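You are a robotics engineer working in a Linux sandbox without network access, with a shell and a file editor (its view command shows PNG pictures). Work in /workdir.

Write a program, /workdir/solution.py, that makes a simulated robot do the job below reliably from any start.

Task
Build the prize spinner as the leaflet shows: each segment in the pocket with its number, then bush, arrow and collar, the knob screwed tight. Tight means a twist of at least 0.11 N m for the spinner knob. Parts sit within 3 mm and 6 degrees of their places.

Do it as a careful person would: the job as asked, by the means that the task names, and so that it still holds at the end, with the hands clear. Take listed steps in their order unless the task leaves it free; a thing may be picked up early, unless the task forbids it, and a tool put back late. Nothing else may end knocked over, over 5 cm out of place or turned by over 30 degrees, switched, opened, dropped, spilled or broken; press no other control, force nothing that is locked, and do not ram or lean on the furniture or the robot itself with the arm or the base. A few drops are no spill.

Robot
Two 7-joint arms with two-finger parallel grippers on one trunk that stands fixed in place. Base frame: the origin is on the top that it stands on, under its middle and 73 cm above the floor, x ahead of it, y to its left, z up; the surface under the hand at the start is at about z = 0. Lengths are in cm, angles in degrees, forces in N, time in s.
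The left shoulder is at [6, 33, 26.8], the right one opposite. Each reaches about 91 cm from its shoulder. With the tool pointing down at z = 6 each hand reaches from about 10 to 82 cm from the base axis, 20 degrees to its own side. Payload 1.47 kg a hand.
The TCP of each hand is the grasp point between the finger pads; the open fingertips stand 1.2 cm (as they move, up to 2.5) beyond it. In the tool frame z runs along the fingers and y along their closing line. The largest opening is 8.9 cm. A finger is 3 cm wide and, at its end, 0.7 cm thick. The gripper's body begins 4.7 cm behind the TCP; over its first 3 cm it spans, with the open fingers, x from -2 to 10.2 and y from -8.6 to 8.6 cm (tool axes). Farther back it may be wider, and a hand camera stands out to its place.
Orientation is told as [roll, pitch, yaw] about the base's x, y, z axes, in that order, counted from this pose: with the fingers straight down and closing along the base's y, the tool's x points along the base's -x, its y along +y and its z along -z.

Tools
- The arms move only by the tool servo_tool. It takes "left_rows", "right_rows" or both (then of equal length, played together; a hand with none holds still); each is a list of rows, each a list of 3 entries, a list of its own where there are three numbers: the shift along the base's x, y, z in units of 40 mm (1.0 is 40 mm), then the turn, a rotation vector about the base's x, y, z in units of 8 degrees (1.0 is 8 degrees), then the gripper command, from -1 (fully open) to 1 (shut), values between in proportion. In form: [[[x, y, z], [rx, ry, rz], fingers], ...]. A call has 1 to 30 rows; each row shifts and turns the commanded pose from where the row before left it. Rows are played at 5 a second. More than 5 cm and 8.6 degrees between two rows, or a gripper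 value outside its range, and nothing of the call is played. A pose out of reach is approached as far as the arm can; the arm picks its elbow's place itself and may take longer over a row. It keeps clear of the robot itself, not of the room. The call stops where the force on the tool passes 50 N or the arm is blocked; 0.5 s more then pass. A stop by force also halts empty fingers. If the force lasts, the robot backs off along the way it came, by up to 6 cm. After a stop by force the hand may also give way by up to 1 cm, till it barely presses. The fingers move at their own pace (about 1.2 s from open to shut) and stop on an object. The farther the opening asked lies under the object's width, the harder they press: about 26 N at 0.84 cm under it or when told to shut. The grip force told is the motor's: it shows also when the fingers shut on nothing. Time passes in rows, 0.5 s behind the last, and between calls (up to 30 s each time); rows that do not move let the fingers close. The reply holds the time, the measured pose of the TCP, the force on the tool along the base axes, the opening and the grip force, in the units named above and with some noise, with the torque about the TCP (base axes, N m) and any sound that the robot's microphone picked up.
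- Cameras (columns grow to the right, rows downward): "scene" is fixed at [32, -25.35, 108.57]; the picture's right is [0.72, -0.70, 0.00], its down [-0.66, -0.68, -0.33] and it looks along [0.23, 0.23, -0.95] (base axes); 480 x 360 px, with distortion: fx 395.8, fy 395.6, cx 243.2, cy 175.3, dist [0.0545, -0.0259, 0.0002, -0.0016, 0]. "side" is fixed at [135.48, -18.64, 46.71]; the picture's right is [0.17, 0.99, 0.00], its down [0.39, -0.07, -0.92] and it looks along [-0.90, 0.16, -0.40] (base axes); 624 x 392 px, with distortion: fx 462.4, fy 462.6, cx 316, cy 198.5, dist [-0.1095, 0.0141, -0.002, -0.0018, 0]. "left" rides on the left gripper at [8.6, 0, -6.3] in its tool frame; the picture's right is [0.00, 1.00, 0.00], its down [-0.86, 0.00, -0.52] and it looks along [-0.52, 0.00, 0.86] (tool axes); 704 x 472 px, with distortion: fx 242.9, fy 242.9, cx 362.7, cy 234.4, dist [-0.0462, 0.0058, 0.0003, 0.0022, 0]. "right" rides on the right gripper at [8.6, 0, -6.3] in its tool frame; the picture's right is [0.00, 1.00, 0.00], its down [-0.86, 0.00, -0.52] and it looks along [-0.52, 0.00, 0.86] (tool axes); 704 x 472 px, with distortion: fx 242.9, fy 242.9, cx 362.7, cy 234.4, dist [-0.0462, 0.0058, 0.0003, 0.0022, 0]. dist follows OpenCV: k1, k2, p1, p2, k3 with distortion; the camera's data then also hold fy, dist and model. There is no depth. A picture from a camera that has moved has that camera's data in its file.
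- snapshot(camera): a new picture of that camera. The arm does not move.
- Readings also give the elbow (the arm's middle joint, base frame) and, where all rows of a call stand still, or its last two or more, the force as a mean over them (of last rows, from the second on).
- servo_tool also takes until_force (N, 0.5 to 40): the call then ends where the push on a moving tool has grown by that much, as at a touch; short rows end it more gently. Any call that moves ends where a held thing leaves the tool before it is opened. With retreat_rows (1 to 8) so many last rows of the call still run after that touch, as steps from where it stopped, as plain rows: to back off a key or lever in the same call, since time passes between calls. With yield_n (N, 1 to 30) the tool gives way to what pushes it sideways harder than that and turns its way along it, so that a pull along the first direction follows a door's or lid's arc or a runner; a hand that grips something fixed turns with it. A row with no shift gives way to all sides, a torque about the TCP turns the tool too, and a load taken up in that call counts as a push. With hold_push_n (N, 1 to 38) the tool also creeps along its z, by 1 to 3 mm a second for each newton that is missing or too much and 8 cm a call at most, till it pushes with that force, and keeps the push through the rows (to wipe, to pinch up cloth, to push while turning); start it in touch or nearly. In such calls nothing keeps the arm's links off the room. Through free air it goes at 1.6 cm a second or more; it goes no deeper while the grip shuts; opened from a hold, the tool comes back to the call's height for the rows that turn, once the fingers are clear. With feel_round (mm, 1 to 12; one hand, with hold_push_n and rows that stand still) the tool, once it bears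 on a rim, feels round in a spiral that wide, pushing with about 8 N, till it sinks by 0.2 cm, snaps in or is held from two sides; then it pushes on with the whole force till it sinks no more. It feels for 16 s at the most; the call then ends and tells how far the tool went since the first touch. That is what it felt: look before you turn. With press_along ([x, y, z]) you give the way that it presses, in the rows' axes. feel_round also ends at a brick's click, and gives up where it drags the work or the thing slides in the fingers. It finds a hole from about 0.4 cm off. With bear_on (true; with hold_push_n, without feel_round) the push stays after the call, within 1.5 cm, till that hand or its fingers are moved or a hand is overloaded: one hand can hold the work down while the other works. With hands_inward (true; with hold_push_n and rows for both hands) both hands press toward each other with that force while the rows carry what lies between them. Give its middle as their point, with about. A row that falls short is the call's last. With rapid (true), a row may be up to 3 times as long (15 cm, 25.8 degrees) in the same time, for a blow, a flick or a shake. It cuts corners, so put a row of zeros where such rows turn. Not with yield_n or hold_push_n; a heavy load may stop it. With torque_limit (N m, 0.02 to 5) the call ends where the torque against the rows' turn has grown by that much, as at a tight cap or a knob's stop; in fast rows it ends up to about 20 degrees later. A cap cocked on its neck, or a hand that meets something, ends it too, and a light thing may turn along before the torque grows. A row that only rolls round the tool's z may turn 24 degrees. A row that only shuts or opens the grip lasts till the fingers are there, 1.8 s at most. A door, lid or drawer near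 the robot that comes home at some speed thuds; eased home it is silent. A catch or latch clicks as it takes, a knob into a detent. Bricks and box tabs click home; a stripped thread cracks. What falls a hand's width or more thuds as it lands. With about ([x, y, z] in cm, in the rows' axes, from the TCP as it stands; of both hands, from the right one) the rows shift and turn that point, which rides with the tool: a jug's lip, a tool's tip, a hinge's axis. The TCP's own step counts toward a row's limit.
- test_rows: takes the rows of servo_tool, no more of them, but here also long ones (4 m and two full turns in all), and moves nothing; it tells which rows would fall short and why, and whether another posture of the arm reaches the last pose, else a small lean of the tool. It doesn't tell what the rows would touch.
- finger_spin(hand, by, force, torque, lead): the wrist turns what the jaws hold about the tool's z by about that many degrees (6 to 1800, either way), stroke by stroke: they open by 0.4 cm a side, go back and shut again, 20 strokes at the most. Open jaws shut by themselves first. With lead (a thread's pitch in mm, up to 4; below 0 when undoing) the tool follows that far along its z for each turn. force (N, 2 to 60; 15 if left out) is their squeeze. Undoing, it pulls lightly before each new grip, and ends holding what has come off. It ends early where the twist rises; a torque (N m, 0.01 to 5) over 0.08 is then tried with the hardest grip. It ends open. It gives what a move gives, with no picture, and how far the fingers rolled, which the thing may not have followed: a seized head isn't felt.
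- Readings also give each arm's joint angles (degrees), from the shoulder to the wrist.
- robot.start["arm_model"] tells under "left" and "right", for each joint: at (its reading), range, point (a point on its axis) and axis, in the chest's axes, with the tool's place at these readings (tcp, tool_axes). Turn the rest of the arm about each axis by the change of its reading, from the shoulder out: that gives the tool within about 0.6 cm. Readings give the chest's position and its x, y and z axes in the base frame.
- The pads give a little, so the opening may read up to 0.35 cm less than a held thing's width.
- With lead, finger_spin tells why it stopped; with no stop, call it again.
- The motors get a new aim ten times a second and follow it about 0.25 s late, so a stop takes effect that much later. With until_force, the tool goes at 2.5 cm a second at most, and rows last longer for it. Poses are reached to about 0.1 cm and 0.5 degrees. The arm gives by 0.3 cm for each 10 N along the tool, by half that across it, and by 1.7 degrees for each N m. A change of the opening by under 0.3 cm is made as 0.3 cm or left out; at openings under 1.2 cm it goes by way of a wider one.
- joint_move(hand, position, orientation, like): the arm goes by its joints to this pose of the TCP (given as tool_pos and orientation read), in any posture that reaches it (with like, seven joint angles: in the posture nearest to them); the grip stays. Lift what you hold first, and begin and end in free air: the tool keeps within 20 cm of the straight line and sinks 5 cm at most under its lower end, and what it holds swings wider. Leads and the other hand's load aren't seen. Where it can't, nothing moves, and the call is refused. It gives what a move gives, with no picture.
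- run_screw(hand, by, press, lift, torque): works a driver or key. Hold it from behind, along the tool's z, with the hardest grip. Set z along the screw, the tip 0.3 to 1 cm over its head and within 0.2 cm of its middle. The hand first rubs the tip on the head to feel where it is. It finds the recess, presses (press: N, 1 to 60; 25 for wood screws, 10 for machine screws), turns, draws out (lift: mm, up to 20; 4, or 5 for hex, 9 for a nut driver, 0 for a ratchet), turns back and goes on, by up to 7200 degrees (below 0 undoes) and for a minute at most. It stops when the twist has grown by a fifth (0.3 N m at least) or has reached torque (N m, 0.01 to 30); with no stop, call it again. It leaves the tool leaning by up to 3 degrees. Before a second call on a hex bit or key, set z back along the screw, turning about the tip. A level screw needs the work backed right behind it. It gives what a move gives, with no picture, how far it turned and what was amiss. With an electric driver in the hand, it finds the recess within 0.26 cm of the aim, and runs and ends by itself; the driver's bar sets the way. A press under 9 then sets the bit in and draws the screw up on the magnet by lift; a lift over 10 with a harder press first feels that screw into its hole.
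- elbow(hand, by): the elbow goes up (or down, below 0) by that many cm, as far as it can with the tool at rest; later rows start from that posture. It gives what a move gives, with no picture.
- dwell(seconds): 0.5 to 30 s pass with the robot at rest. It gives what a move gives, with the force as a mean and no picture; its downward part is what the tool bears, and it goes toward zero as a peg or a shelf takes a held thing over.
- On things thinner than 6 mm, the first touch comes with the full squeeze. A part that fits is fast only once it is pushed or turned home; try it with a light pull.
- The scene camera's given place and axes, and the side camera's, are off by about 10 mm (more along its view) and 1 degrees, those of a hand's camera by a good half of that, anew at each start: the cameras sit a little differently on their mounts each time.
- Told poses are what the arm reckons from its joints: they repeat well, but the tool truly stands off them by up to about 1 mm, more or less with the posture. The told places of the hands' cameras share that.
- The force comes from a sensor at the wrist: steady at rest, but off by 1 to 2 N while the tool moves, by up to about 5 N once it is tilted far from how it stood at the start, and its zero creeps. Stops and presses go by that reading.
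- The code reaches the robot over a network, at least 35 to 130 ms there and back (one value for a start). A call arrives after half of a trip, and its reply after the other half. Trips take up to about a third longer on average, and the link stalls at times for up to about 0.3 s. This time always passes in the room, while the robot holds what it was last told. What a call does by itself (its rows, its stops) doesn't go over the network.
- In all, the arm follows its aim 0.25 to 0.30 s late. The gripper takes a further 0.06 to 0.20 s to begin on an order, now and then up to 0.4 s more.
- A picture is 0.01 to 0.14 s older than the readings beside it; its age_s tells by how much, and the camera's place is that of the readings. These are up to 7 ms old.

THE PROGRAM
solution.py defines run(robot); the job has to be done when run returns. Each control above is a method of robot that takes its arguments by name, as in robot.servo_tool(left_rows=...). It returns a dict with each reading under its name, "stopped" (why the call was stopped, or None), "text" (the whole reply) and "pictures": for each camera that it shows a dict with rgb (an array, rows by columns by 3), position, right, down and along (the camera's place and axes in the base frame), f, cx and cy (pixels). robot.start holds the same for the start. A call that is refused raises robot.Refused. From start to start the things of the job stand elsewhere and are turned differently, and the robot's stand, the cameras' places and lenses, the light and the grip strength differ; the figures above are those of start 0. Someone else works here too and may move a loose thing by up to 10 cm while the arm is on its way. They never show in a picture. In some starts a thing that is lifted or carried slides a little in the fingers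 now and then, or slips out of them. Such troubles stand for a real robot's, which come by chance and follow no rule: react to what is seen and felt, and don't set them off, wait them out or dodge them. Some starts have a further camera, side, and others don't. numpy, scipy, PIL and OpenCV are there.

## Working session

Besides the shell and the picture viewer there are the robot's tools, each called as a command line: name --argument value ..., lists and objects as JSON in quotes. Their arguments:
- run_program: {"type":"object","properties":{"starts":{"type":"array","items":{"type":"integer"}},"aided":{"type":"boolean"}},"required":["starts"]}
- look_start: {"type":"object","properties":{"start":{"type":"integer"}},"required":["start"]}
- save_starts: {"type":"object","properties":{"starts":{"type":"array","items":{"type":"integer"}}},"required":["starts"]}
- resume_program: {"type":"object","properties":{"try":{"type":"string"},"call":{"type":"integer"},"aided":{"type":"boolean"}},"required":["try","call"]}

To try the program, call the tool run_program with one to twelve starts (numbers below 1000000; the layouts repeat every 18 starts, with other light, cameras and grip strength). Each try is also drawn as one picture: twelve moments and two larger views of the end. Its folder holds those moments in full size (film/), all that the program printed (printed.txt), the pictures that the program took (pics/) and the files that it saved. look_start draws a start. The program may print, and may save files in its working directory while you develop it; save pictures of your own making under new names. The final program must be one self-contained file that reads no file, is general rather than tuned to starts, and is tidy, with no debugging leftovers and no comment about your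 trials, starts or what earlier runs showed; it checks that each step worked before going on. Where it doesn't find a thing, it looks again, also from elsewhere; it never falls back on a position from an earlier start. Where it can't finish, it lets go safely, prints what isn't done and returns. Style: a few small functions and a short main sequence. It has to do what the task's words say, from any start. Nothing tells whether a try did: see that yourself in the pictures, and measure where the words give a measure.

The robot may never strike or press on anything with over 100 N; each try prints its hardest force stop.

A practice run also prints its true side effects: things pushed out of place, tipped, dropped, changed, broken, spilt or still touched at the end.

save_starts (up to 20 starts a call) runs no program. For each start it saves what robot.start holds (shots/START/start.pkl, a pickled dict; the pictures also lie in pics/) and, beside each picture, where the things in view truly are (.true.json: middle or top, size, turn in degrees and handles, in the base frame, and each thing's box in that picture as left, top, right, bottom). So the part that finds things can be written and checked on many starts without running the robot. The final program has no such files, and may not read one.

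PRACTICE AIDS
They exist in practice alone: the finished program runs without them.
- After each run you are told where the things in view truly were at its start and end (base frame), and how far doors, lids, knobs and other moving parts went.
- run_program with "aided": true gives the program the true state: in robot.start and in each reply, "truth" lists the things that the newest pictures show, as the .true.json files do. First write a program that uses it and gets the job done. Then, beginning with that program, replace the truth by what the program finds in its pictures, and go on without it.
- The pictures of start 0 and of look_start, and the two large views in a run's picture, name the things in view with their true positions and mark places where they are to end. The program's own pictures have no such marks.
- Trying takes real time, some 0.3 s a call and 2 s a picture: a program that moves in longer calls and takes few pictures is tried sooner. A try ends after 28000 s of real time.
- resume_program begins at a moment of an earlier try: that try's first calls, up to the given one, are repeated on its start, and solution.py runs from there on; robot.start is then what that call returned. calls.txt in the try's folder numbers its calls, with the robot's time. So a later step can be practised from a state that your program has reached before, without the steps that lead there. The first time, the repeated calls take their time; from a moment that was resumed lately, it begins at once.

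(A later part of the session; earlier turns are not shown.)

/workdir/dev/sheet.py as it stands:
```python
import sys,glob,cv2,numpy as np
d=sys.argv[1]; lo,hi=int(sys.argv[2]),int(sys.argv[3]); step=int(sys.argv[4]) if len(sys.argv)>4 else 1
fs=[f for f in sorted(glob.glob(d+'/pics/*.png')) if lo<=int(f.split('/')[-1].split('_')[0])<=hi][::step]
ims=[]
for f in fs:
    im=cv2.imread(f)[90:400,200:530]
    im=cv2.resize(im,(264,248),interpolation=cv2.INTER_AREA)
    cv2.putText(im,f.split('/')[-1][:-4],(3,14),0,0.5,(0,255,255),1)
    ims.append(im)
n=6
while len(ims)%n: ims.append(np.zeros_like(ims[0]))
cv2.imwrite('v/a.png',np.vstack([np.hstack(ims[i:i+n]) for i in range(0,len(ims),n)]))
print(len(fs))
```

run_program --starts '[218,219,220,221,222,223,100003,250010,400001,550008,700018,999991]'

```text
start 218: the program ran to its end; ended at 871 s after 569 calls; force stops 0; side effects: none; picture: runs/034_start218/film.png
truly, at the start (base frame, cm): red spinner segment middle [66.5, 13.5, 2.0], turned 6.0 degrees; yellow spinner segment middle [29.5, 2.0, 2.0], turned -8.0 degrees; blue spinner segment middle [79.2, 13.2, 2.0], turned 175.0 degrees; orange spinner segment middle [14.9, -3.3, 2.0], turned 77.0 degrees; green spinner segment middle [66.5, 2.0, 2.0], turned -5.0 degrees; pink spinner segment middle [29.5, 13.5, 2.0], turned 8.0 degrees; teal spinner segment middle [17.1, 19.9, 2.0], turned -161.0 degrees; purple spinner segment middle [80.3, 1.4, 2.0], turned 0.0 degrees; spinner bush middle [23.7, -12.6, 2.0], turned -171.0 degrees; spinner arrow middle [74.6, -14.8, 1.4], turned -91.0 degrees; spinner collar middle [26.7, -5.2, 1.4], turned 95.0 degrees; spinner knob middle [16.1, -12.4, 1.8], turned -92.0 degrees; favour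 jar lid middle [40.0, 31.5, 8.1], turned 180.0 degrees; kraft party bag middle [24.0, 31.5, 5.9]; favour jar middle [40.0, 31.5, 4.3], turned -180.0 degrees; prize spinner base middle [48.0, 3.8, 4.7], turned 0.0 degrees
truly, at the end (base frame, cm): red spinner segment middle [48.0, 11.0, 3.4], turned -1.0 degrees; yellow spinner segment middle [52.7, 9.0, 3.4], turned -46.0 degrees; blue spinner segment middle [54.9, 4.2, 3.4], turned -90.0 degrees; orange spinner segment middle [52.8, -0.6, 3.4], turned -135.0 degrees; green spinner segment middle [48.0, -2.5, 3.4], turned 179.0 degrees; pink spinner segment middle [43.2, -0.5, 3.4], turned 135.0 degrees; teal spinner segment middle [41.1, 4.2, 3.4], turned 90.0 degrees; purple spinner segment middle [43.2, 9.0, 3.4], turned 45.0 degrees; spinner bush middle [47.9, 4.3, 4.0], turned -149.0 degrees; spinner arrow middle [49.2, 4.2, 5.8], turned 0.0 degrees; spinner collar middle [48.0, 4.3, 7.0], turned 103.0 degrees; spinner knob middle [48.0, 4.3, 8.5], turned 14.0 degrees; favour jar lid middle [40.0, 31.5, 8.1], turned 180.0 degrees; kraft party bag middle [24.0, 31.5, 5.9]; favour jar middle [40.0, 31.5, 4.3], turned -180.0 degrees
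truly, parts that move: second chair seat turns from 0 (shut) to 360 (open) degrees: 0 at the start, 0 to 0 on the way, 0 at the end
the purple segment is no longer where it was; trying again

start 219: the program ran to its end; ended at 847 s after 530 calls; force stops 0; side effects: none; picture: runs/034_start219/film.png
truly, at the start (base frame, cm): red spinner segment middle [66.5, 13.6, 2.0], turned 6.0 degrees; yellow spinner segment middle [29.5, 2.0, 2.0], turned -8.0 degrees; blue spinner segment middle [80.8, 12.9, 2.0], turned 71.0 degrees; orange spinner segment middle [13.3, -0.8, 1.8], turned -23.0 degrees; green spinner segment middle [66.5, 2.1, 2.0], turned -5.0 degrees; pink spinner segment middle [29.5, 13.5, 2.0], turned 8.0 degrees; teal spinner segment middle [15.5, 15.9, 2.0], turned 16.0 degrees; purple spinner segment middle [77.0, 2.1, 2.0], turned 3.0 degrees; spinner bush middle [32.0, -7.7, 2.0], turned 0.0 degrees; spinner arrow middle [70.7, -7.2, 1.6], turned 0.0 degrees; spinner collar middle [14.4, -11.5, 1.4], turned 124.0 degrees; spinner knob middle [27.5, -10.2, 1.8], turned 21.0 degrees; favour jar lid middle [40.0, 31.5, 8.1], turned -180.0 degrees; favour jar middle [40.0, 31.5, 4.3], turned -180.0 degrees; kraft party bag middle [24.0, 31.5, 5.9]; leaflet middle [66.0, 31.1, 13.3], turned 0.0 degrees
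truly, at the end (base frame, cm): red spinner segment middle [48.0, 11.0, 3.4], turned 0.0 degrees; yellow spinner segment middle [52.7, 9.1, 3.4], turned -46.0 degrees; blue spinner segment middle [54.7, 4.3, 3.4], turned -90.0 degrees; orange spinner segment middle [52.7, -0.5, 3.4], turned -135.0 degrees; green spinner segment middle [48.0, -2.4, 3.4], turned -180.0 degrees; pink spinner segment middle [43.2, -0.5, 3.4], turned 136.0 degrees; teal spinner segment middle [41.2, 4.3, 3.4], turned 90.0 degrees; purple spinner segment middle [43.2, 9.0, 3.4], turned 45.0 degrees; spinner bush middle [48.0, 4.3, 4.0], turned -8.0 degrees; spinner arrow middle [49.2, 4.3, 5.8], turned 0.0 degrees; spinner collar middle [48.0, 4.3, 7.0], turned 76.0 degrees; spinner knob middle [48.0, 4.3, 8.5], turned 95.0 degrees; favour jar lid middle [40.0, 31.5, 8.1], turned -180.0 degrees; kraft party bag middle [24.0, 31.5, 5.9]; favour jar middle [40.0, 31.5, 4.3], turned -180.0 degrees
truly, parts that move: second chair seat turns from 0 (shut) to 360 (open) degrees: 0 at the start, 0 to 0 on the way, 0 at the end

start 220: the program ran to its end; ended at 890 s after 554 calls; force stops 0; side effects: none; picture: runs/034_start220/film.png
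truly, at the start (base frame, cm): red spinner segment middle [66.5, 13.6, 2.0], turned 6.0 degrees; yellow spinner segment middle [29.5, 2.0, 2.0], turned -8.0 degrees; blue spinner segment middle [77.1, 15.4, 2.0], turned 83.0 degrees; orange spinner segment middle [14.4, 3.1, 2.0], turned -149.0 degrees; green spinner segment middle [66.5, 2.1, 2.0], turned -5.0 degrees; pink spinner segment middle [29.5, 13.5, 2.0], turned 8.0 degrees; teal spinner segment middle [17.1, 16.2, 2.0], turned -57.0 degrees; purple spinner segment middle [78.4, 2.2, 2.0], turned 117.0 degrees; spinner bush middle [22.0, -10.8, 2.0], turned 117.0 degrees; spinner arrow middle [79.0, -12.0, 1.6], turned -26.0 degrees; spinner collar middle [17.2, -12.5, 1.4], turned 164.0 degrees; spinner knob middle [13.2, -6.7, 1.5], turned -142.0 degrees; favour jar lid middle [40.0, 31.5, 8.1], turned -180.0 degrees; prize spinner base middle [48.0, 3.8, 4.7], turned 0.0 degrees; favour jar middle [40.0, 31.5, 4.3], turned -180.0 degrees; spinner kit board middle [48.0, 3.3, 0.5], turned 0.0 degrees
truly, at the end (base frame, cm): red spinner segment middle [48.0, 11.0, 3.4], turned 0.0 degrees; yellow spinner segment middle [52.8, 9.0, 3.4], turned -45.0 degrees; blue spinner segment middle [54.8, 4.3, 3.4], turned -90.0 degrees; orange spinner segment middle [52.7, -0.5, 3.4], turned -135.0 degrees; green spinner segment middle [48.0, -2.6, 3.4], turned -180.0 degrees; pink spinner segment middle [43.2, -0.5, 3.4], turned 134.0 degrees; teal spinner segment middle [41.2, 4.3, 3.4], turned 90.0 degrees; purple spinner segment middle [43.2, 9.0, 3.4], turned 45.0 degrees; spinner bush middle [48.0, 4.2, 4.0], turned 133.0 degrees; spinner arrow middle [49.2, 4.3, 5.8], turned 0.0 degrees; spinner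 collar middle [48.0, 4.3, 7.0], turned 113.0 degrees; spinner knob middle [48.0, 4.3, 8.5], turned 3.0 degrees; favour jar lid middle [40.0, 31.5, 8.1], turned -180.0 degrees; kraft party bag middle [24.0, 31.5, 5.9]; favour jar middle [40.0, 31.5, 4.3], turned -180.0 degrees
truly, parts that move: second chair seat turns from 0 (shut) to 360 (open) degrees: 0 at the start, 0 to 0 on the way, 0 at the end

start 221: the program ran to its end; ended at 944 s after 583 calls; force stops 0; side effects: none; picture: runs/034_start221/film.png
truly, at the start (base frame, cm): red spinner segment middle [66.5, 13.6, 2.0], turned 6.0 degrees; yellow spinner segment middle [29.5, 2.0, 2.0], turned -8.0 degrees; blue spinner segment middle [81.3, 13.7, 2.0], turned -96.0 degrees; orange spinner segment middle [12.6, -3.2, 1.7], turned -154.0 degrees; green spinner segment middle [66.5, 2.1, 2.0], turned -5.0 degrees; pink spinner segment middle [29.5, 13.5, 2.0], turned 8.0 degrees; teal spinner segment middle [15.9, 12.4, 2.0], turned 5.0 degrees; purple spinner segment middle [82.4, 2.9, 1.9], turned 10.0 degrees; spinner bush middle [32.0, -7.7, 2.0], turned 0.0 degrees; spinner arrow middle [71.3, -13.5, 1.6], turned -99.0 degrees; spinner collar middle [21.6, -8.2, 1.4], turned 142.0 degrees; spinner knob middle [24.7, -13.7, 1.5], turned 30.0 degrees; favour jar lid middle [40.0, 31.5, 8.1], turned -180.0 degrees; favour jar middle [40.0, 31.5, 4.3], turned -180.0 degrees; kraft party bag middle [24.0, 31.5, 5.9]; prize spinner base middle [48.0, 3.8, 4.7], turned 0.0 degrees
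truly, at the end (base frame, cm): red spinner segment middle [47.9, 11.0, 3.4], turned 0.0 degrees; yellow spinner segment middle [52.7, 9.0, 3.4], turned -45.0 degrees; blue spinner segment middle [54.7, 4.3, 3.4], turned -90.0 degrees; orange spinner segment middle [52.7, -0.5, 3.4], turned -135.0 degrees; green spinner segment middle [48.0, -2.5, 3.4], turned 180.0 degrees; pink spinner segment middle [43.2, -0.6, 3.4], turned 135.0 degrees; teal spinner segment middle [41.2, 4.2, 3.4], turned 90.0 degrees; purple spinner segment middle [43.2, 9.0, 3.4], turned 45.0 degrees; spinner bush middle [48.0, 4.3, 4.0], turned -11.0 degrees; spinner arrow middle [49.2, 4.3, 5.8], turned 0.0 degrees; spinner collar middle [48.0, 4.3, 7.0], turned 129.0 degrees; spinner knob middle [48.0, 4.3, 8.5], turned 23.0 degrees; favour jar lid middle [40.0, 31.5, 8.1], turned -180.0 degrees; kraft party bag middle [24.0, 31.5, 5.9]; favour jar middle [40.0, 31.5, 4.3], turned -180.0 degrees
truly, parts that move: second chair seat turns from 0 (shut) to 360 (open) degrees: 0 at the start, 0 to 0 on the way, 0 at the end; car drawer slides from 0 (shut) to 375 (open) mm: 0 at the start, 0 to 0 on the way, 0 at the end

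start 222: the program ran to its end; ended at 834 s after 547 calls; force stops 0; side effects: none; picture: runs/034_start222/film.png
truly, at the start (base frame, cm): red spinner segment middle [66.5, 13.6, 2.0], turned 6.0 degrees; yellow spinner segment middle [29.5, 2.0, 2.0], turned -8.0 degrees; blue spinner segment middle [77.0, 13.6, 2.0], turned 4.0 degrees; orange spinner segment middle [15.1, 5.2, 2.0], turned 89.0 degrees; green spinner segment middle [66.5, 2.1, 2.0], turned -5.0 degrees; pink spinner segment middle [29.5, 13.5, 2.0], turned 8.0 degrees; teal spinner segment middle [16.4, 16.8, 2.0], turned -75.0 degrees; purple spinner segment middle [77.0, 2.1, 2.0], turned 3.0 degrees; spinner bush middle [27.1, -5.1, 2.0], turned 101.0 degrees; spinner arrow middle [70.7, -7.2, 1.6], turned 0.0 degrees; spinner collar middle [28.9, -12.2, 1.4], turned 99.0 degrees; spinner knob middle [15.4, -12.6, 1.8], turned -138.0 degrees; favour jar lid middle [40.0, 31.5, 8.1], turned -180.0 degrees; prize spinner base middle [48.0, 3.8, 4.7], turned 0.0 degrees; kraft party bag middle [24.0, 31.5, 5.9]; spinner kit board middle [48.0, 3.3, 0.5], turned 0.0 degrees
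truly, at the end (base frame, cm): red spinner segment middle [48.0, 11.0, 3.4], turned 0.0 degrees; yellow spinner segment middle [52.9, 9.1, 3.4], turned -46.0 degrees; blue spinner segment middle [54.8, 4.2, 3.4], turned -90.0 degrees; orange spinner segment middle [52.8, -0.5, 3.4], turned -135.0 degrees; green spinner segment middle [48.1, -2.5, 3.4], turned -180.0 degrees; pink spinner segment middle [43.2, -0.5, 3.4], turned 135.0 degrees; teal spinner segment middle [41.2, 4.4, 3.4], turned 90.0 degrees; purple spinner segment middle [43.3, 9.0, 3.4], turned 45.0 degrees; spinner bush middle [47.9, 4.3, 4.0], turned 95.0 degrees; spinner arrow middle [49.3, 4.3, 5.8], turned 0.0 degrees; spinner collar middle [48.0, 4.3, 7.0], turned 100.0 degrees; spinner knob middle [48.0, 4.3, 8.5], turned -115.0 degrees; favour jar lid middle [40.0, 31.5, 8.1], turned -180.0 degrees; kraft party bag middle [24.0, 31.5, 5.9]; favour jar middle [40.0, 31.5, 4.3], turned -180.0 degrees

start 223: the program ran to its end; ended at 851 s after 544 calls; force stops 0; side effects: none; picture: runs/034_start223/film.png
truly, at the start (base frame, cm): red spinner segment middle [66.5, 13.5, 2.0], turned 6.0 degrees; yellow spinner segment middle [29.5, 2.0, 2.0], turned -8.0 degrees; blue spinner segment middle [77.0, 13.5, 2.0], turned 4.0 degrees; orange spinner segment middle [19.0, 2.0, 2.0], turned 7.0 degrees; green spinner segment middle [66.5, 2.0, 2.0], turned -5.0 degrees; pink spinner segment middle [29.5, 13.5, 2.0], turned 8.0 degrees; teal spinner segment middle [15.5, 15.4, 2.0], turned 56.0 degrees; purple spinner segment middle [81.2, 2.5, 2.0], turned 155.0 degrees; spinner bush middle [24.8, -15.2, 1.0], turned -172.0 degrees; spinner arrow middle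 [70.7, -7.2, 1.6], turned 0.0 degrees; spinner collar middle [25.8, -7.7, 1.4], turned 0.0 degrees; spinner knob middle [16.5, -9.1, 1.8], turned -152.0 degrees; favour jar lid middle [40.0, 31.5, 8.1], turned 180.0 degrees; favour jar middle [40.0, 31.5, 4.3], turned -180.0 degrees; kraft party bag middle [24.0, 31.5, 5.9]; prize spinner base middle [48.0, 3.8, 4.7], turned 0.0 degrees
truly, at the end (base frame, cm): red spinner segment middle [48.0, 11.1, 3.4], turned -1.0 degrees; yellow spinner segment middle [52.8, 9.1, 3.4], turned -46.0 degrees; blue spinner segment middle [54.8, 4.2, 3.4], turned -90.0 degrees; orange spinner segment middle [52.8, -0.5, 3.4], turned -135.0 degrees; green spinner segment middle [48.0, -2.5, 3.4], turned 180.0 degrees; pink spinner segment middle [43.2, -0.4, 3.4], turned 135.0 degrees; teal spinner segment middle [41.3, 4.3, 3.4], turned 90.0 degrees; purple spinner segment middle [43.3, 9.0, 3.4], turned 45.0 degrees; spinner bush middle [48.1, 4.3, 4.0], turned 156.0 degrees; spinner arrow middle [49.2, 4.3, 5.8], turned 0.0 degrees; spinner collar middle [48.0, 4.3, 7.0], turned 0.0 degrees; spinner knob middle [48.0, 4.3, 8.5], turned -65.0 degrees; favour jar lid middle [40.0, 31.5, 8.1], turned 180.0 degrees; kraft party bag middle [24.0, 31.5, 5.9]; favour jar middle [40.0, 31.5, 4.3], turned -180.0 degrees

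start 100003: the program ran to its end; ended at 880 s after 550 calls; force stops 0; side effects: none; picture: runs/034_start100003/film.png
truly, at the start (base frame, cm): red spinner segment middle [66.5, 13.5, 2.0], turned 6.0 degrees; yellow spinner segment middle [29.5, 2.0, 2.0], turned -8.0 degrees; blue spinner segment middle [82.2, 11.9, 2.0], turned 91.0 degrees; orange spinner segment middle [14.9, 4.1, 2.0], turned 3.0 degrees; green spinner segment middle [66.5, 2.0, 2.0], turned -5.0 degrees; pink spinner segment middle [29.5, 13.5, 2.0], turned 8.0 degrees; teal spinner segment middle [14.6, 20.6, 1.8], turned -130.0 degrees; purple spinner segment middle [77.0, 2.0, 2.0], turned 3.0 degrees; spinner bush middle [27.2, -15.2, 1.0], turned -8.0 degrees; spinner arrow middle [70.7, -7.2, 1.6], turned 0.0 degrees; spinner collar middle [15.2, -11.5, 1.4], turned -128.0 degrees; spinner knob middle [21.4, -8.0, 1.8], turned -80.0 degrees; favour jar lid middle [40.0, 31.5, 8.1], turned 180.0 degrees; favour jar middle [40.0, 31.5, 4.3], turned -180.0 degrees; kraft party bag middle [24.0, 31.5, 5.9]; leaflet middle [66.7, 31.3, 13.3], turned -1.0 degrees
truly, at the end (base frame, cm): red spinner segment middle [48.0, 11.0, 3.4], turned -1.0 degrees; yellow spinner segment middle [52.8, 9.0, 3.4], turned -46.0 degrees; blue spinner segment middle [54.7, 4.2, 3.4], turned -90.0 degrees; orange spinner segment middle [52.9, -0.5, 3.4], turned -135.0 degrees; green spinner segment middle [48.0, -2.6, 3.4], turned -179.0 degrees; pink spinner segment middle [43.2, -0.6, 3.4], turned 135.0 degrees; teal spinner segment middle [41.1, 4.3, 3.4], turned 89.0 degrees; purple spinner segment middle [43.3, 9.0, 3.4], turned 45.0 degrees; spinner bush middle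 [48.0, 4.3, 4.0], turned 166.0 degrees; spinner arrow middle [49.2, 4.3, 5.8], turned 0.0 degrees; spinner collar middle [48.0, 4.3, 7.0], turned -167.0 degrees; spinner knob middle [48.0, 4.2, 8.5], turned -12.0 degrees; favour jar lid middle [40.0, 31.5, 8.1], turned 180.0 degrees; kraft party bag middle [24.0, 31.5, 5.9]; favour jar middle [40.0, 31.5, 4.3], turned -180.0 degrees
truly, parts that move: second chair seat turns from 0 (shut) to 360 (open) degrees: 0 at the start, 0 to 0 on the way, 0 at the end

start 250010: the program ran to its end; ended at 820 s after 521 calls; force stops 0; side effects: none; picture: runs/034_start250010/film.png
truly, at the start (base frame, cm): red spinner segment middle [66.5, 13.6, 2.0], turned 6.0 degrees; yellow spinner segment middle [29.5, 2.0, 2.0], turned -8.0 degrees; blue spinner segment middle [77.0, 13.6, 2.0], turned 4.0 degrees; orange spinner segment middle [12.5, 2.8, 1.7], turned -139.0 degrees; green spinner segment middle [66.5, 2.1, 2.0], turned -5.0 degrees; pink spinner segment middle [29.5, 13.5, 2.0], turned 8.0 degrees; teal spinner segment middle [16.4, 15.1, 2.0], turned -69.0 degrees; purple spinner segment middle [81.7, 2.4, 2.0], turned 58.0 degrees; spinner bush middle [20.1, -11.2, 2.0], turned -88.0 degrees; spinner arrow middle [70.7, -7.2, 1.6], turned 0.0 degrees; spinner collar middle [25.2, -10.4, 1.4], turned -81.0 degrees; spinner knob middle [14.6, -9.9, 1.8], turned -31.0 degrees; favour jar lid middle [40.0, 31.5, 8.1], turned -180.0 degrees; prize spinner base middle [48.0, 3.8, 4.7], turned 0.0 degrees; spinner kit board middle [48.0, 3.3, 0.5], turned 0.0 degrees; kraft party bag middle [24.0, 31.5, 5.9]
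truly, at the end (base frame, cm): red spinner segment middle [48.0, 11.1, 3.4], turned -1.0 degrees; yellow spinner segment middle [52.8, 9.0, 3.4], turned -46.0 degrees; blue spinner segment middle [54.8, 4.1, 3.4], turned -91.0 degrees; orange spinner segment middle [52.7, -0.6, 3.4], turned -136.0 degrees; green spinner segment middle [47.9, -2.5, 3.4], turned 180.0 degrees; pink spinner segment middle [43.1, -0.5, 3.4], turned 134.0 degrees; teal spinner segment middle [41.2, 4.4, 3.4], turned 89.0 degrees; purple spinner segment middle [43.3, 9.1, 3.4], turned 44.0 degrees; spinner bush middle [48.0, 4.3, 4.0], turned -79.0 degrees; spinner arrow middle [49.2, 4.2, 5.8], turned -1.0 degrees; spinner collar middle [48.0, 4.2, 7.0], turned -87.0 degrees; spinner knob middle [48.0, 4.3, 8.5], turned 60.0 degrees; favour jar lid middle [40.0, 31.5, 8.1], turned -180.0 degrees; kraft party bag middle [24.0, 31.5, 5.9]; favour jar middle [40.0, 31.5, 4.3], turned -180.0 degrees

start 400001: the program ran to its end; ended at 951 s after 599 calls; force stops 0; side effects: none; picture: runs/034_start400001/film.png
truly, at the start (base frame, cm): red spinner segment middle [66.5, 13.6, 2.0], turned 6.0 degrees; yellow spinner segment middle [29.5, 2.0, 2.0], turned -8.0 degrees; blue spinner segment middle [81.3, 13.7, 2.0], turned -96.0 degrees; orange spinner segment middle [12.6, -3.2, 1.7], turned -154.0 degrees; green spinner segment middle [66.5, 2.1, 2.0], turned -5.0 degrees; pink spinner segment middle [29.5, 13.5, 2.0], turned 8.0 degrees; teal spinner segment middle [15.9, 12.4, 2.0], turned 5.0 degrees; purple spinner segment middle [82.4, 2.9, 1.9], turned 10.0 degrees; spinner bush middle [32.0, -7.7, 2.0], turned 0.0 degrees; spinner arrow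 middle [71.3, -13.5, 1.6], turned -99.0 degrees; spinner collar middle [21.6, -8.2, 1.4], turned 142.0 degrees; spinner knob middle [24.7, -13.7, 1.5], turned 30.0 degrees; favour jar lid middle [40.0, 31.5, 8.1], turned -180.0 degrees; kraft party bag middle [24.0, 31.5, 5.9]; favour jar middle [40.0, 31.5, 4.3], turned -180.0 degrees; prize spinner base middle [48.0, 3.8, 4.7], turned 0.0 degrees
truly, at the end (base frame, cm): red spinner segment middle [48.0, 11.1, 3.4], turned -1.0 degrees; yellow spinner segment middle [52.8, 9.2, 3.4], turned -45.0 degrees; blue spinner segment middle [54.8, 4.3, 3.4], turned -90.0 degrees; orange spinner segment middle [52.9, -0.5, 3.4], turned -135.0 degrees; green spinner segment middle [48.0, -2.4, 3.4], turned 179.0 degrees; pink spinner segment middle [43.2, -0.4, 3.4], turned 136.0 degrees; teal spinner segment middle [41.3, 4.3, 3.4], turned 90.0 degrees; purple spinner segment middle [43.2, 9.1, 3.4], turned 44.0 degrees; spinner bush middle [48.1, 4.3, 4.0], turned -9.0 degrees; spinner arrow middle [49.2, 4.4, 5.8], turned 0.0 degrees; spinner collar middle [48.0, 4.4, 7.0], turned 124.0 degrees; spinner knob middle [48.0, 4.3, 8.5], turned 25.0 degrees; favour jar lid middle [40.0, 31.5, 8.1], turned -180.0 degrees; kraft party bag middle [24.0, 31.5, 5.9]; favour jar middle [40.0, 31.5, 4.3], turned -180.0 degrees
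truly, parts that move: second chair seat turns from 0 (shut) to 360 (open) degrees: 0 at the start, 0 to 0 on the way, 0 at the end
the teal segment slipped out of the fingers; trying again

start 550008: the program ran to its end; ended at 921 s after 588 calls; force stops 0; side effects: none; picture: runs/034_start550008/film.png
truly, at the start (base frame, cm): red spinner segment middle [66.5, 13.6, 2.0], turned 6.0 degrees; yellow spinner segment middle [29.5, 2.0, 2.0], turned -8.0 degrees; blue spinner segment middle [77.0, 13.6, 2.0], turned 4.0 degrees; orange spinner segment middle [19.0, 2.0, 2.0], turned 7.0 degrees; green spinner segment middle [66.5, 2.1, 2.0], turned -5.0 degrees; pink spinner segment middle [29.5, 13.5, 2.0], turned 8.0 degrees; teal spinner segment middle [17.3, 13.4, 2.0], turned -158.0 degrees; purple spinner segment middle [79.8, 1.7, 2.0], turned 88.0 degrees; spinner bush middle [12.4, -7.0, 1.0], turned -85.0 degrees; spinner arrow middle [75.2, -14.1, 1.4], turned -32.0 degrees; spinner collar middle [25.0, -12.6, 1.4], turned -112.0 degrees; spinner knob middle [19.3, -8.7, 1.8], turned 101.0 degrees; favour jar lid middle [40.0, 31.5, 8.1], turned -180.0 degrees; kraft party bag middle [24.0, 31.5, 5.9]; prize spinner base middle [48.0, 3.8, 4.7], turned 0.0 degrees; favour jar middle [40.0, 31.5, 4.3], turned -180.0 degrees
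truly, at the end (base frame, cm): red spinner segment middle [47.9, 11.1, 3.4], turned -1.0 degrees; yellow spinner segment middle [52.8, 9.2, 3.4], turned -46.0 degrees; blue spinner segment middle [54.7, 4.4, 3.4], turned -90.0 degrees; orange spinner segment middle [52.7, -0.4, 3.4], turned -135.0 degrees; green spinner segment middle [47.9, -2.4, 3.4], turned 180.0 degrees; pink spinner segment middle [43.1, -0.5, 3.4], turned 134.0 degrees; teal spinner segment middle [41.2, 4.3, 3.4], turned 90.0 degrees; purple spinner segment middle [43.2, 9.1, 3.4], turned 45.0 degrees; spinner bush middle [48.0, 4.4, 4.0], turned -75.0 degrees; spinner arrow middle [49.2, 4.4, 5.8], turned 0.0 degrees; spinner collar middle [48.0, 4.4, 7.0], turned -123.0 degrees; spinner knob middle [48.0, 4.3, 8.5], turned 166.0 degrees; favour jar lid middle [40.0, 31.5, 8.1], turned -180.0 degrees; kraft party bag middle [24.0, 31.5, 5.9]; favour jar middle [40.0, 31.5, 4.3], turned -180.0 degrees
truly, parts that move: car drawer slides from 0 (shut) to 375 (open) mm: 0 at the start, 0 to 0 on the way, 0 at the end
the fingers met something on their way to the bush; trying again
the fingers met something on their way to the bush; trying again

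start 700018: the program ran to its end; ended at 838 s after 522 calls; force stops 0; side effects: none; picture: runs/034_start700018/film.png
truly, at the start (base frame, cm): red spinner segment middle [66.5, 13.6, 2.0], turned 6.0 degrees; yellow spinner segment middle [29.5, 2.0, 2.0], turned -8.0 degrees; blue spinner segment middle [79.8, 13.1, 2.0], turned 169.0 degrees; orange spinner segment middle [15.8, 1.6, 2.0], turned -116.0 degrees; green spinner segment middle [66.5, 2.1, 2.0], turned -5.0 degrees; pink spinner segment middle [29.5, 13.5, 2.0], turned 8.0 degrees; teal spinner segment middle [13.5, 17.3, 1.9], turned -167.0 degrees; purple spinner segment middle [77.0, 2.1, 2.0], turned 3.0 degrees; spinner bush middle [22.3, 10.9, 2.0], turned -63.0 degrees; spinner arrow middle [70.7, -7.2, 1.6], turned 0.0 degrees; spinner collar middle [24.5, -6.0, 1.4], turned 104.0 degrees; spinner knob middle [13.2, -7.7, 1.5], turned 69.0 degrees; favour jar lid middle [40.0, 31.5, 8.1], turned -180.0 degrees; prize spinner base middle [48.0, 3.8, 4.7], turned 0.0 degrees; favour jar middle [40.0, 31.5, 4.3], turned -180.0 degrees; spinner kit board middle [48.0, 3.3, 0.5], turned 0.0 degrees
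truly, at the end (base frame, cm): red spinner segment middle [48.0, 11.0, 3.4], turned 0.0 degrees; yellow spinner segment middle [52.8, 9.1, 3.4], turned -45.0 degrees; blue spinner segment middle [54.8, 4.3, 3.4], turned -90.0 degrees; orange spinner segment middle [52.8, -0.4, 3.4], turned -135.0 degrees; green spinner segment middle [48.1, -2.5, 3.4], turned 180.0 degrees; pink spinner segment middle [43.2, -0.5, 3.4], turned 135.0 degrees; teal spinner segment middle [41.2, 4.3, 3.4], turned 90.0 degrees; purple spinner segment middle [43.3, 9.1, 3.4], turned 45.0 degrees; spinner bush middle [48.0, 4.4, 4.0], turned -58.0 degrees; spinner arrow middle [49.2, 4.3, 5.8], turned 0.0 degrees; spinner collar middle [48.0, 4.4, 7.0], turned 105.0 degrees; spinner knob middle [48.0, 4.3, 8.5], turned 77.0 degrees; favour jar lid middle [40.0, 31.5, 8.1], turned -180.0 degrees; kraft party bag middle [24.0, 31.5, 5.9]; favour jar middle [40.0, 31.5, 4.3], turned -180.0 degrees
truly, parts that move: second chair seat turns from 0 (shut) to 360 (open) degrees: 0 at the start, 0 to 0 on the way, 0 at the end

start 999991: the program ran to its end; ended at 878 s after 562 calls; force stops 0; side effects: none; picture: runs/034_start999991/film.png
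truly, at the start (base frame, cm): red spinner segment middle [66.5, 13.6, 2.0], turned 6.0 degrees; yellow spinner segment middle [29.5, 2.0, 2.0], turned -8.0 degrees; blue spinner segment middle [77.0, 13.6, 2.0], turned 4.0 degrees; orange spinner segment middle [19.0, 2.0, 2.0], turned 7.0 degrees; green spinner segment middle [66.5, 2.1, 2.0], turned -5.0 degrees; pink spinner segment middle [29.5, 13.5, 2.0], turned 8.0 degrees; teal spinner segment middle [15.9, 19.4, 2.0], turned -69.0 degrees; purple spinner segment middle [81.7, 1.5, 2.0], turned 77.0 degrees; spinner bush middle [23.7, -15.3, 1.0], turned -172.0 degrees; spinner arrow middle [70.7, -7.2, 1.6], turned 0.0 degrees; spinner collar middle [17.4, 10.2, 1.4], turned 92.0 degrees; spinner knob middle [13.4, -8.4, 1.6], turned 25.0 degrees; favour jar lid middle [40.0, 31.5, 8.1], turned -180.0 degrees; prize spinner base middle [48.0, 3.8, 4.7], turned 0.0 degrees; kraft party bag middle [24.0, 31.5, 5.9]; spinner kit board middle [48.0, 3.3, 0.5], turned 0.0 degrees
truly, at the end (base frame, cm): red spinner segment middle [47.9, 11.1, 3.4], turned -1.0 degrees; yellow spinner segment middle [52.7, 9.1, 3.4], turned -45.0 degrees; blue spinner segment middle [54.7, 4.2, 3.4], turned -90.0 degrees; orange spinner segment middle [52.7, -0.4, 3.4], turned -135.0 degrees; green spinner segment middle [48.0, -2.5, 3.4], turned 179.0 degrees; pink spinner segment middle [43.2, -0.5, 3.4], turned 135.0 degrees; teal spinner segment middle [41.2, 4.3, 3.4], turned 90.0 degrees; purple spinner segment middle [43.2, 9.1, 3.4], turned 45.0 degrees; spinner bush middle [48.0, 4.3, 4.0], turned -87.0 degrees; spinner arrow middle [49.2, 4.3, 5.8], turned 0.0 degrees; spinner collar middle [48.0, 4.3, 7.0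], turned 84.0 degrees; spinner knob middle [47.9, 4.3, 8.5], turned 40.0 degrees; favour jar lid middle [40.0, 31.5, 8.1], turned -180.0 degrees; kraft party bag middle [24.0, 31.5, 5.9]; favour jar middle [40.0, 31.5, 4.3], turned -180.0 degrees
```

```bash
cd /workdir && python3 - <<'E'
import glob,cv2,numpy as np
ims=[]
for d in sorted(glob.glob('runs/034_*')):
    im=cv2.imread(sorted(glob.glob(d+'/film/*.png'))[-1]); im=cv2.resize(im,(360,270),interpolation=cv2.INTER_AREA)
    cv2.putText(im,d.split('start')[1],(4,16),0,0.55,(0,255,255),2); ims.append(im)
cv2.imwrite('v/ends.png',np.vstack([np.hstack(ims[i:i+4]) for i in range(0,12,4)]))
E
python3 dev/sheet.py runs/034_start550008 350 425
```

```text
17
```

View /workdir/v/ends.png

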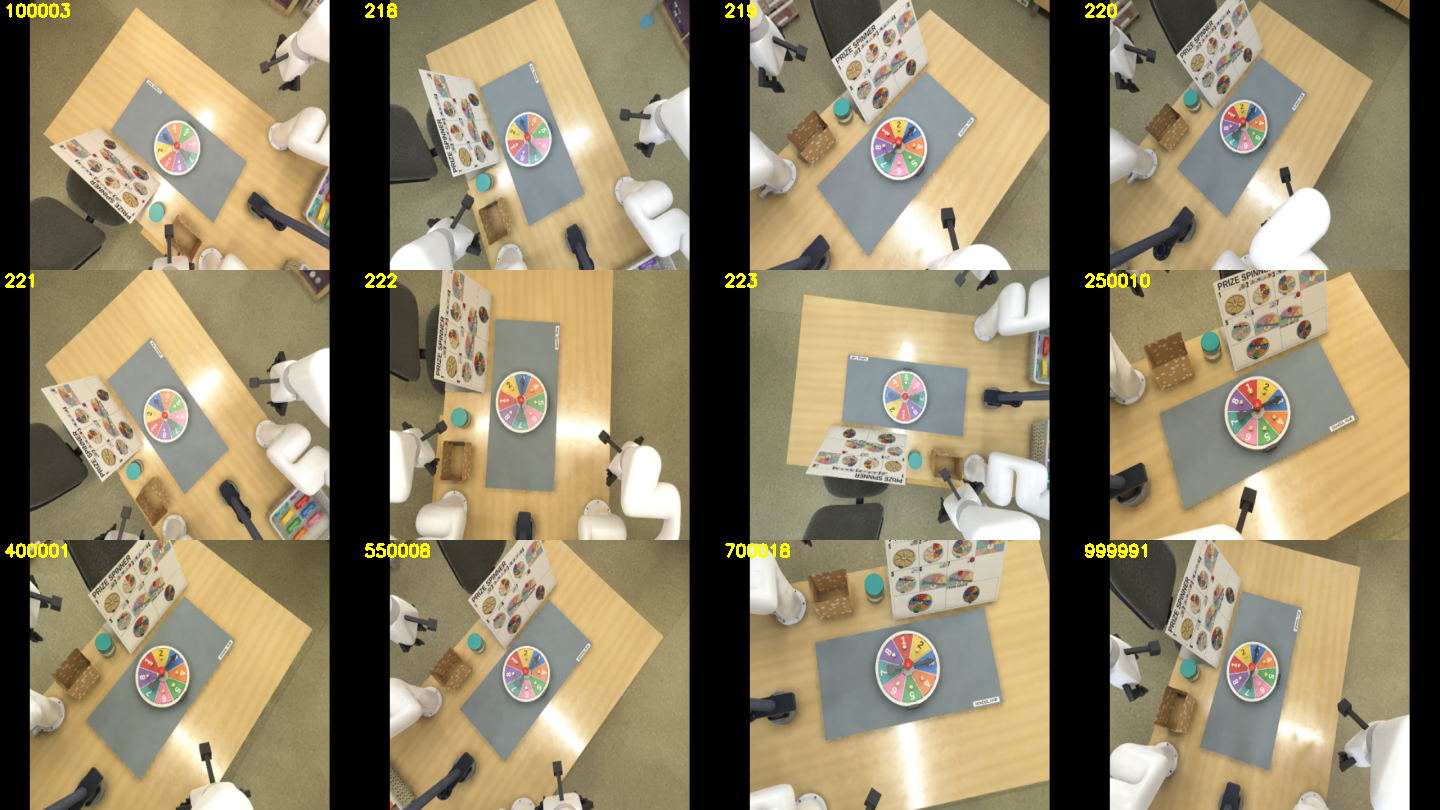

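View /workdir/v/a.png

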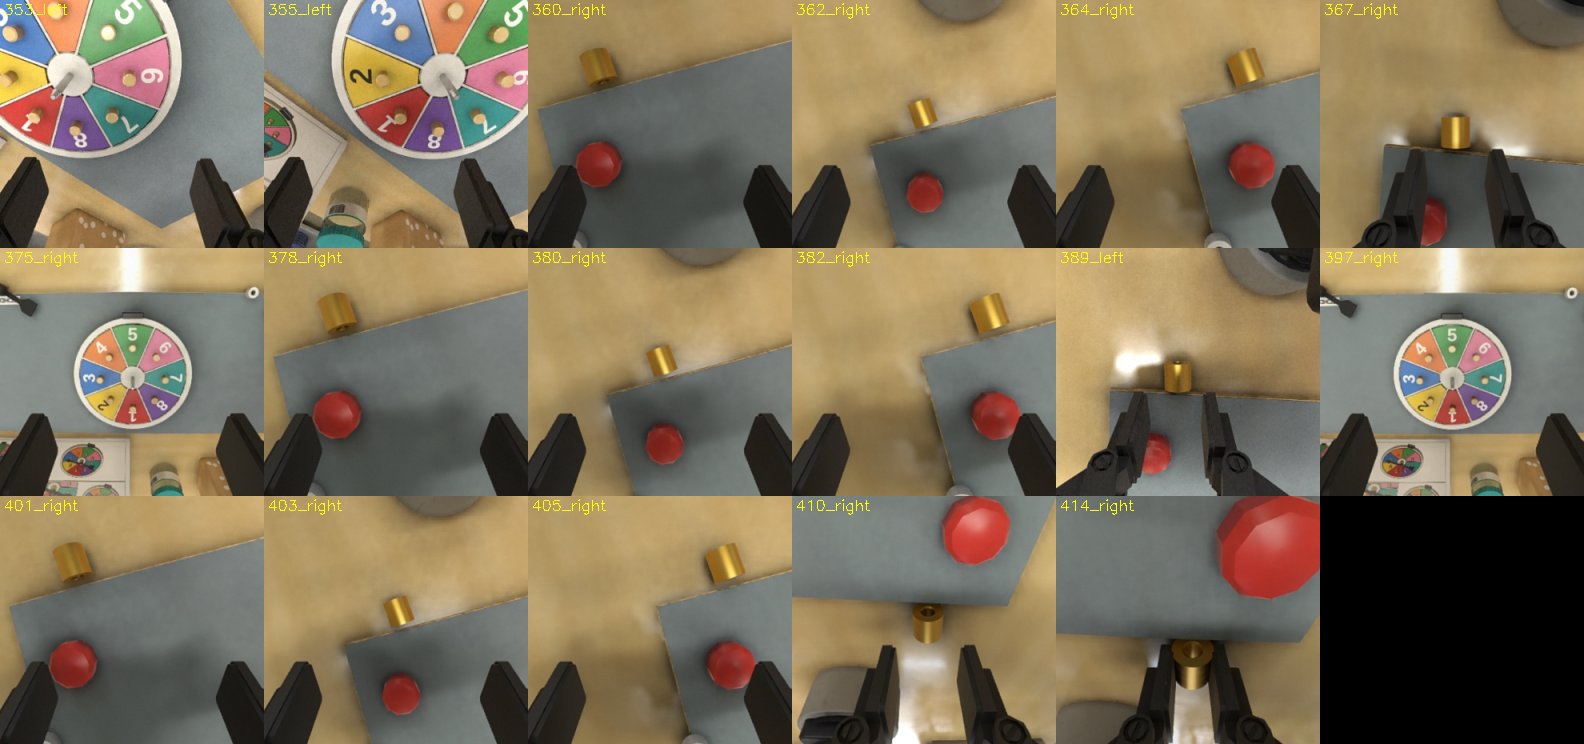

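```bash
cd /workdir && cmp solution.py bak/final2.py && cmp solution.py runs/034_start999991/solution.py && cmp solution.py runs/033_start206/solution.py && echo "identical to the tested file"; grep -n "note(\|DEV\|open(\|pickle\|truth\|TODO" solution.py; grep -n "print(" solution.py; cat runs/033_*/printed.txt runs/034_*/printed.txt | sort | uniq -c
```

```text
identical to the tested file
436:def footprint(part, rest, cell):
461:    matches = np.array([cv2.filter2D(picture, -1, footprint(part, rest, cell)) for rest in part.rests])
1316:            print(f"{trouble}; trying again")
1345:        print(f"Giving up, as {trouble}. Not done: {', '.join(part.name for part in to_do)}.")
      1 the blue segment is no longer where it was; trying again
      1 the blue segment slipped out of the fingers; trying again
      2 the fingers met something on their way to the bush; trying again
      1 the green segment is no longer where it was; trying again
      2 the orange segment slipped out of the fingers; trying again
      1 the purple segment is no longer where it was; trying again
      1 the teal segment slipped out of the fingers; trying again
```

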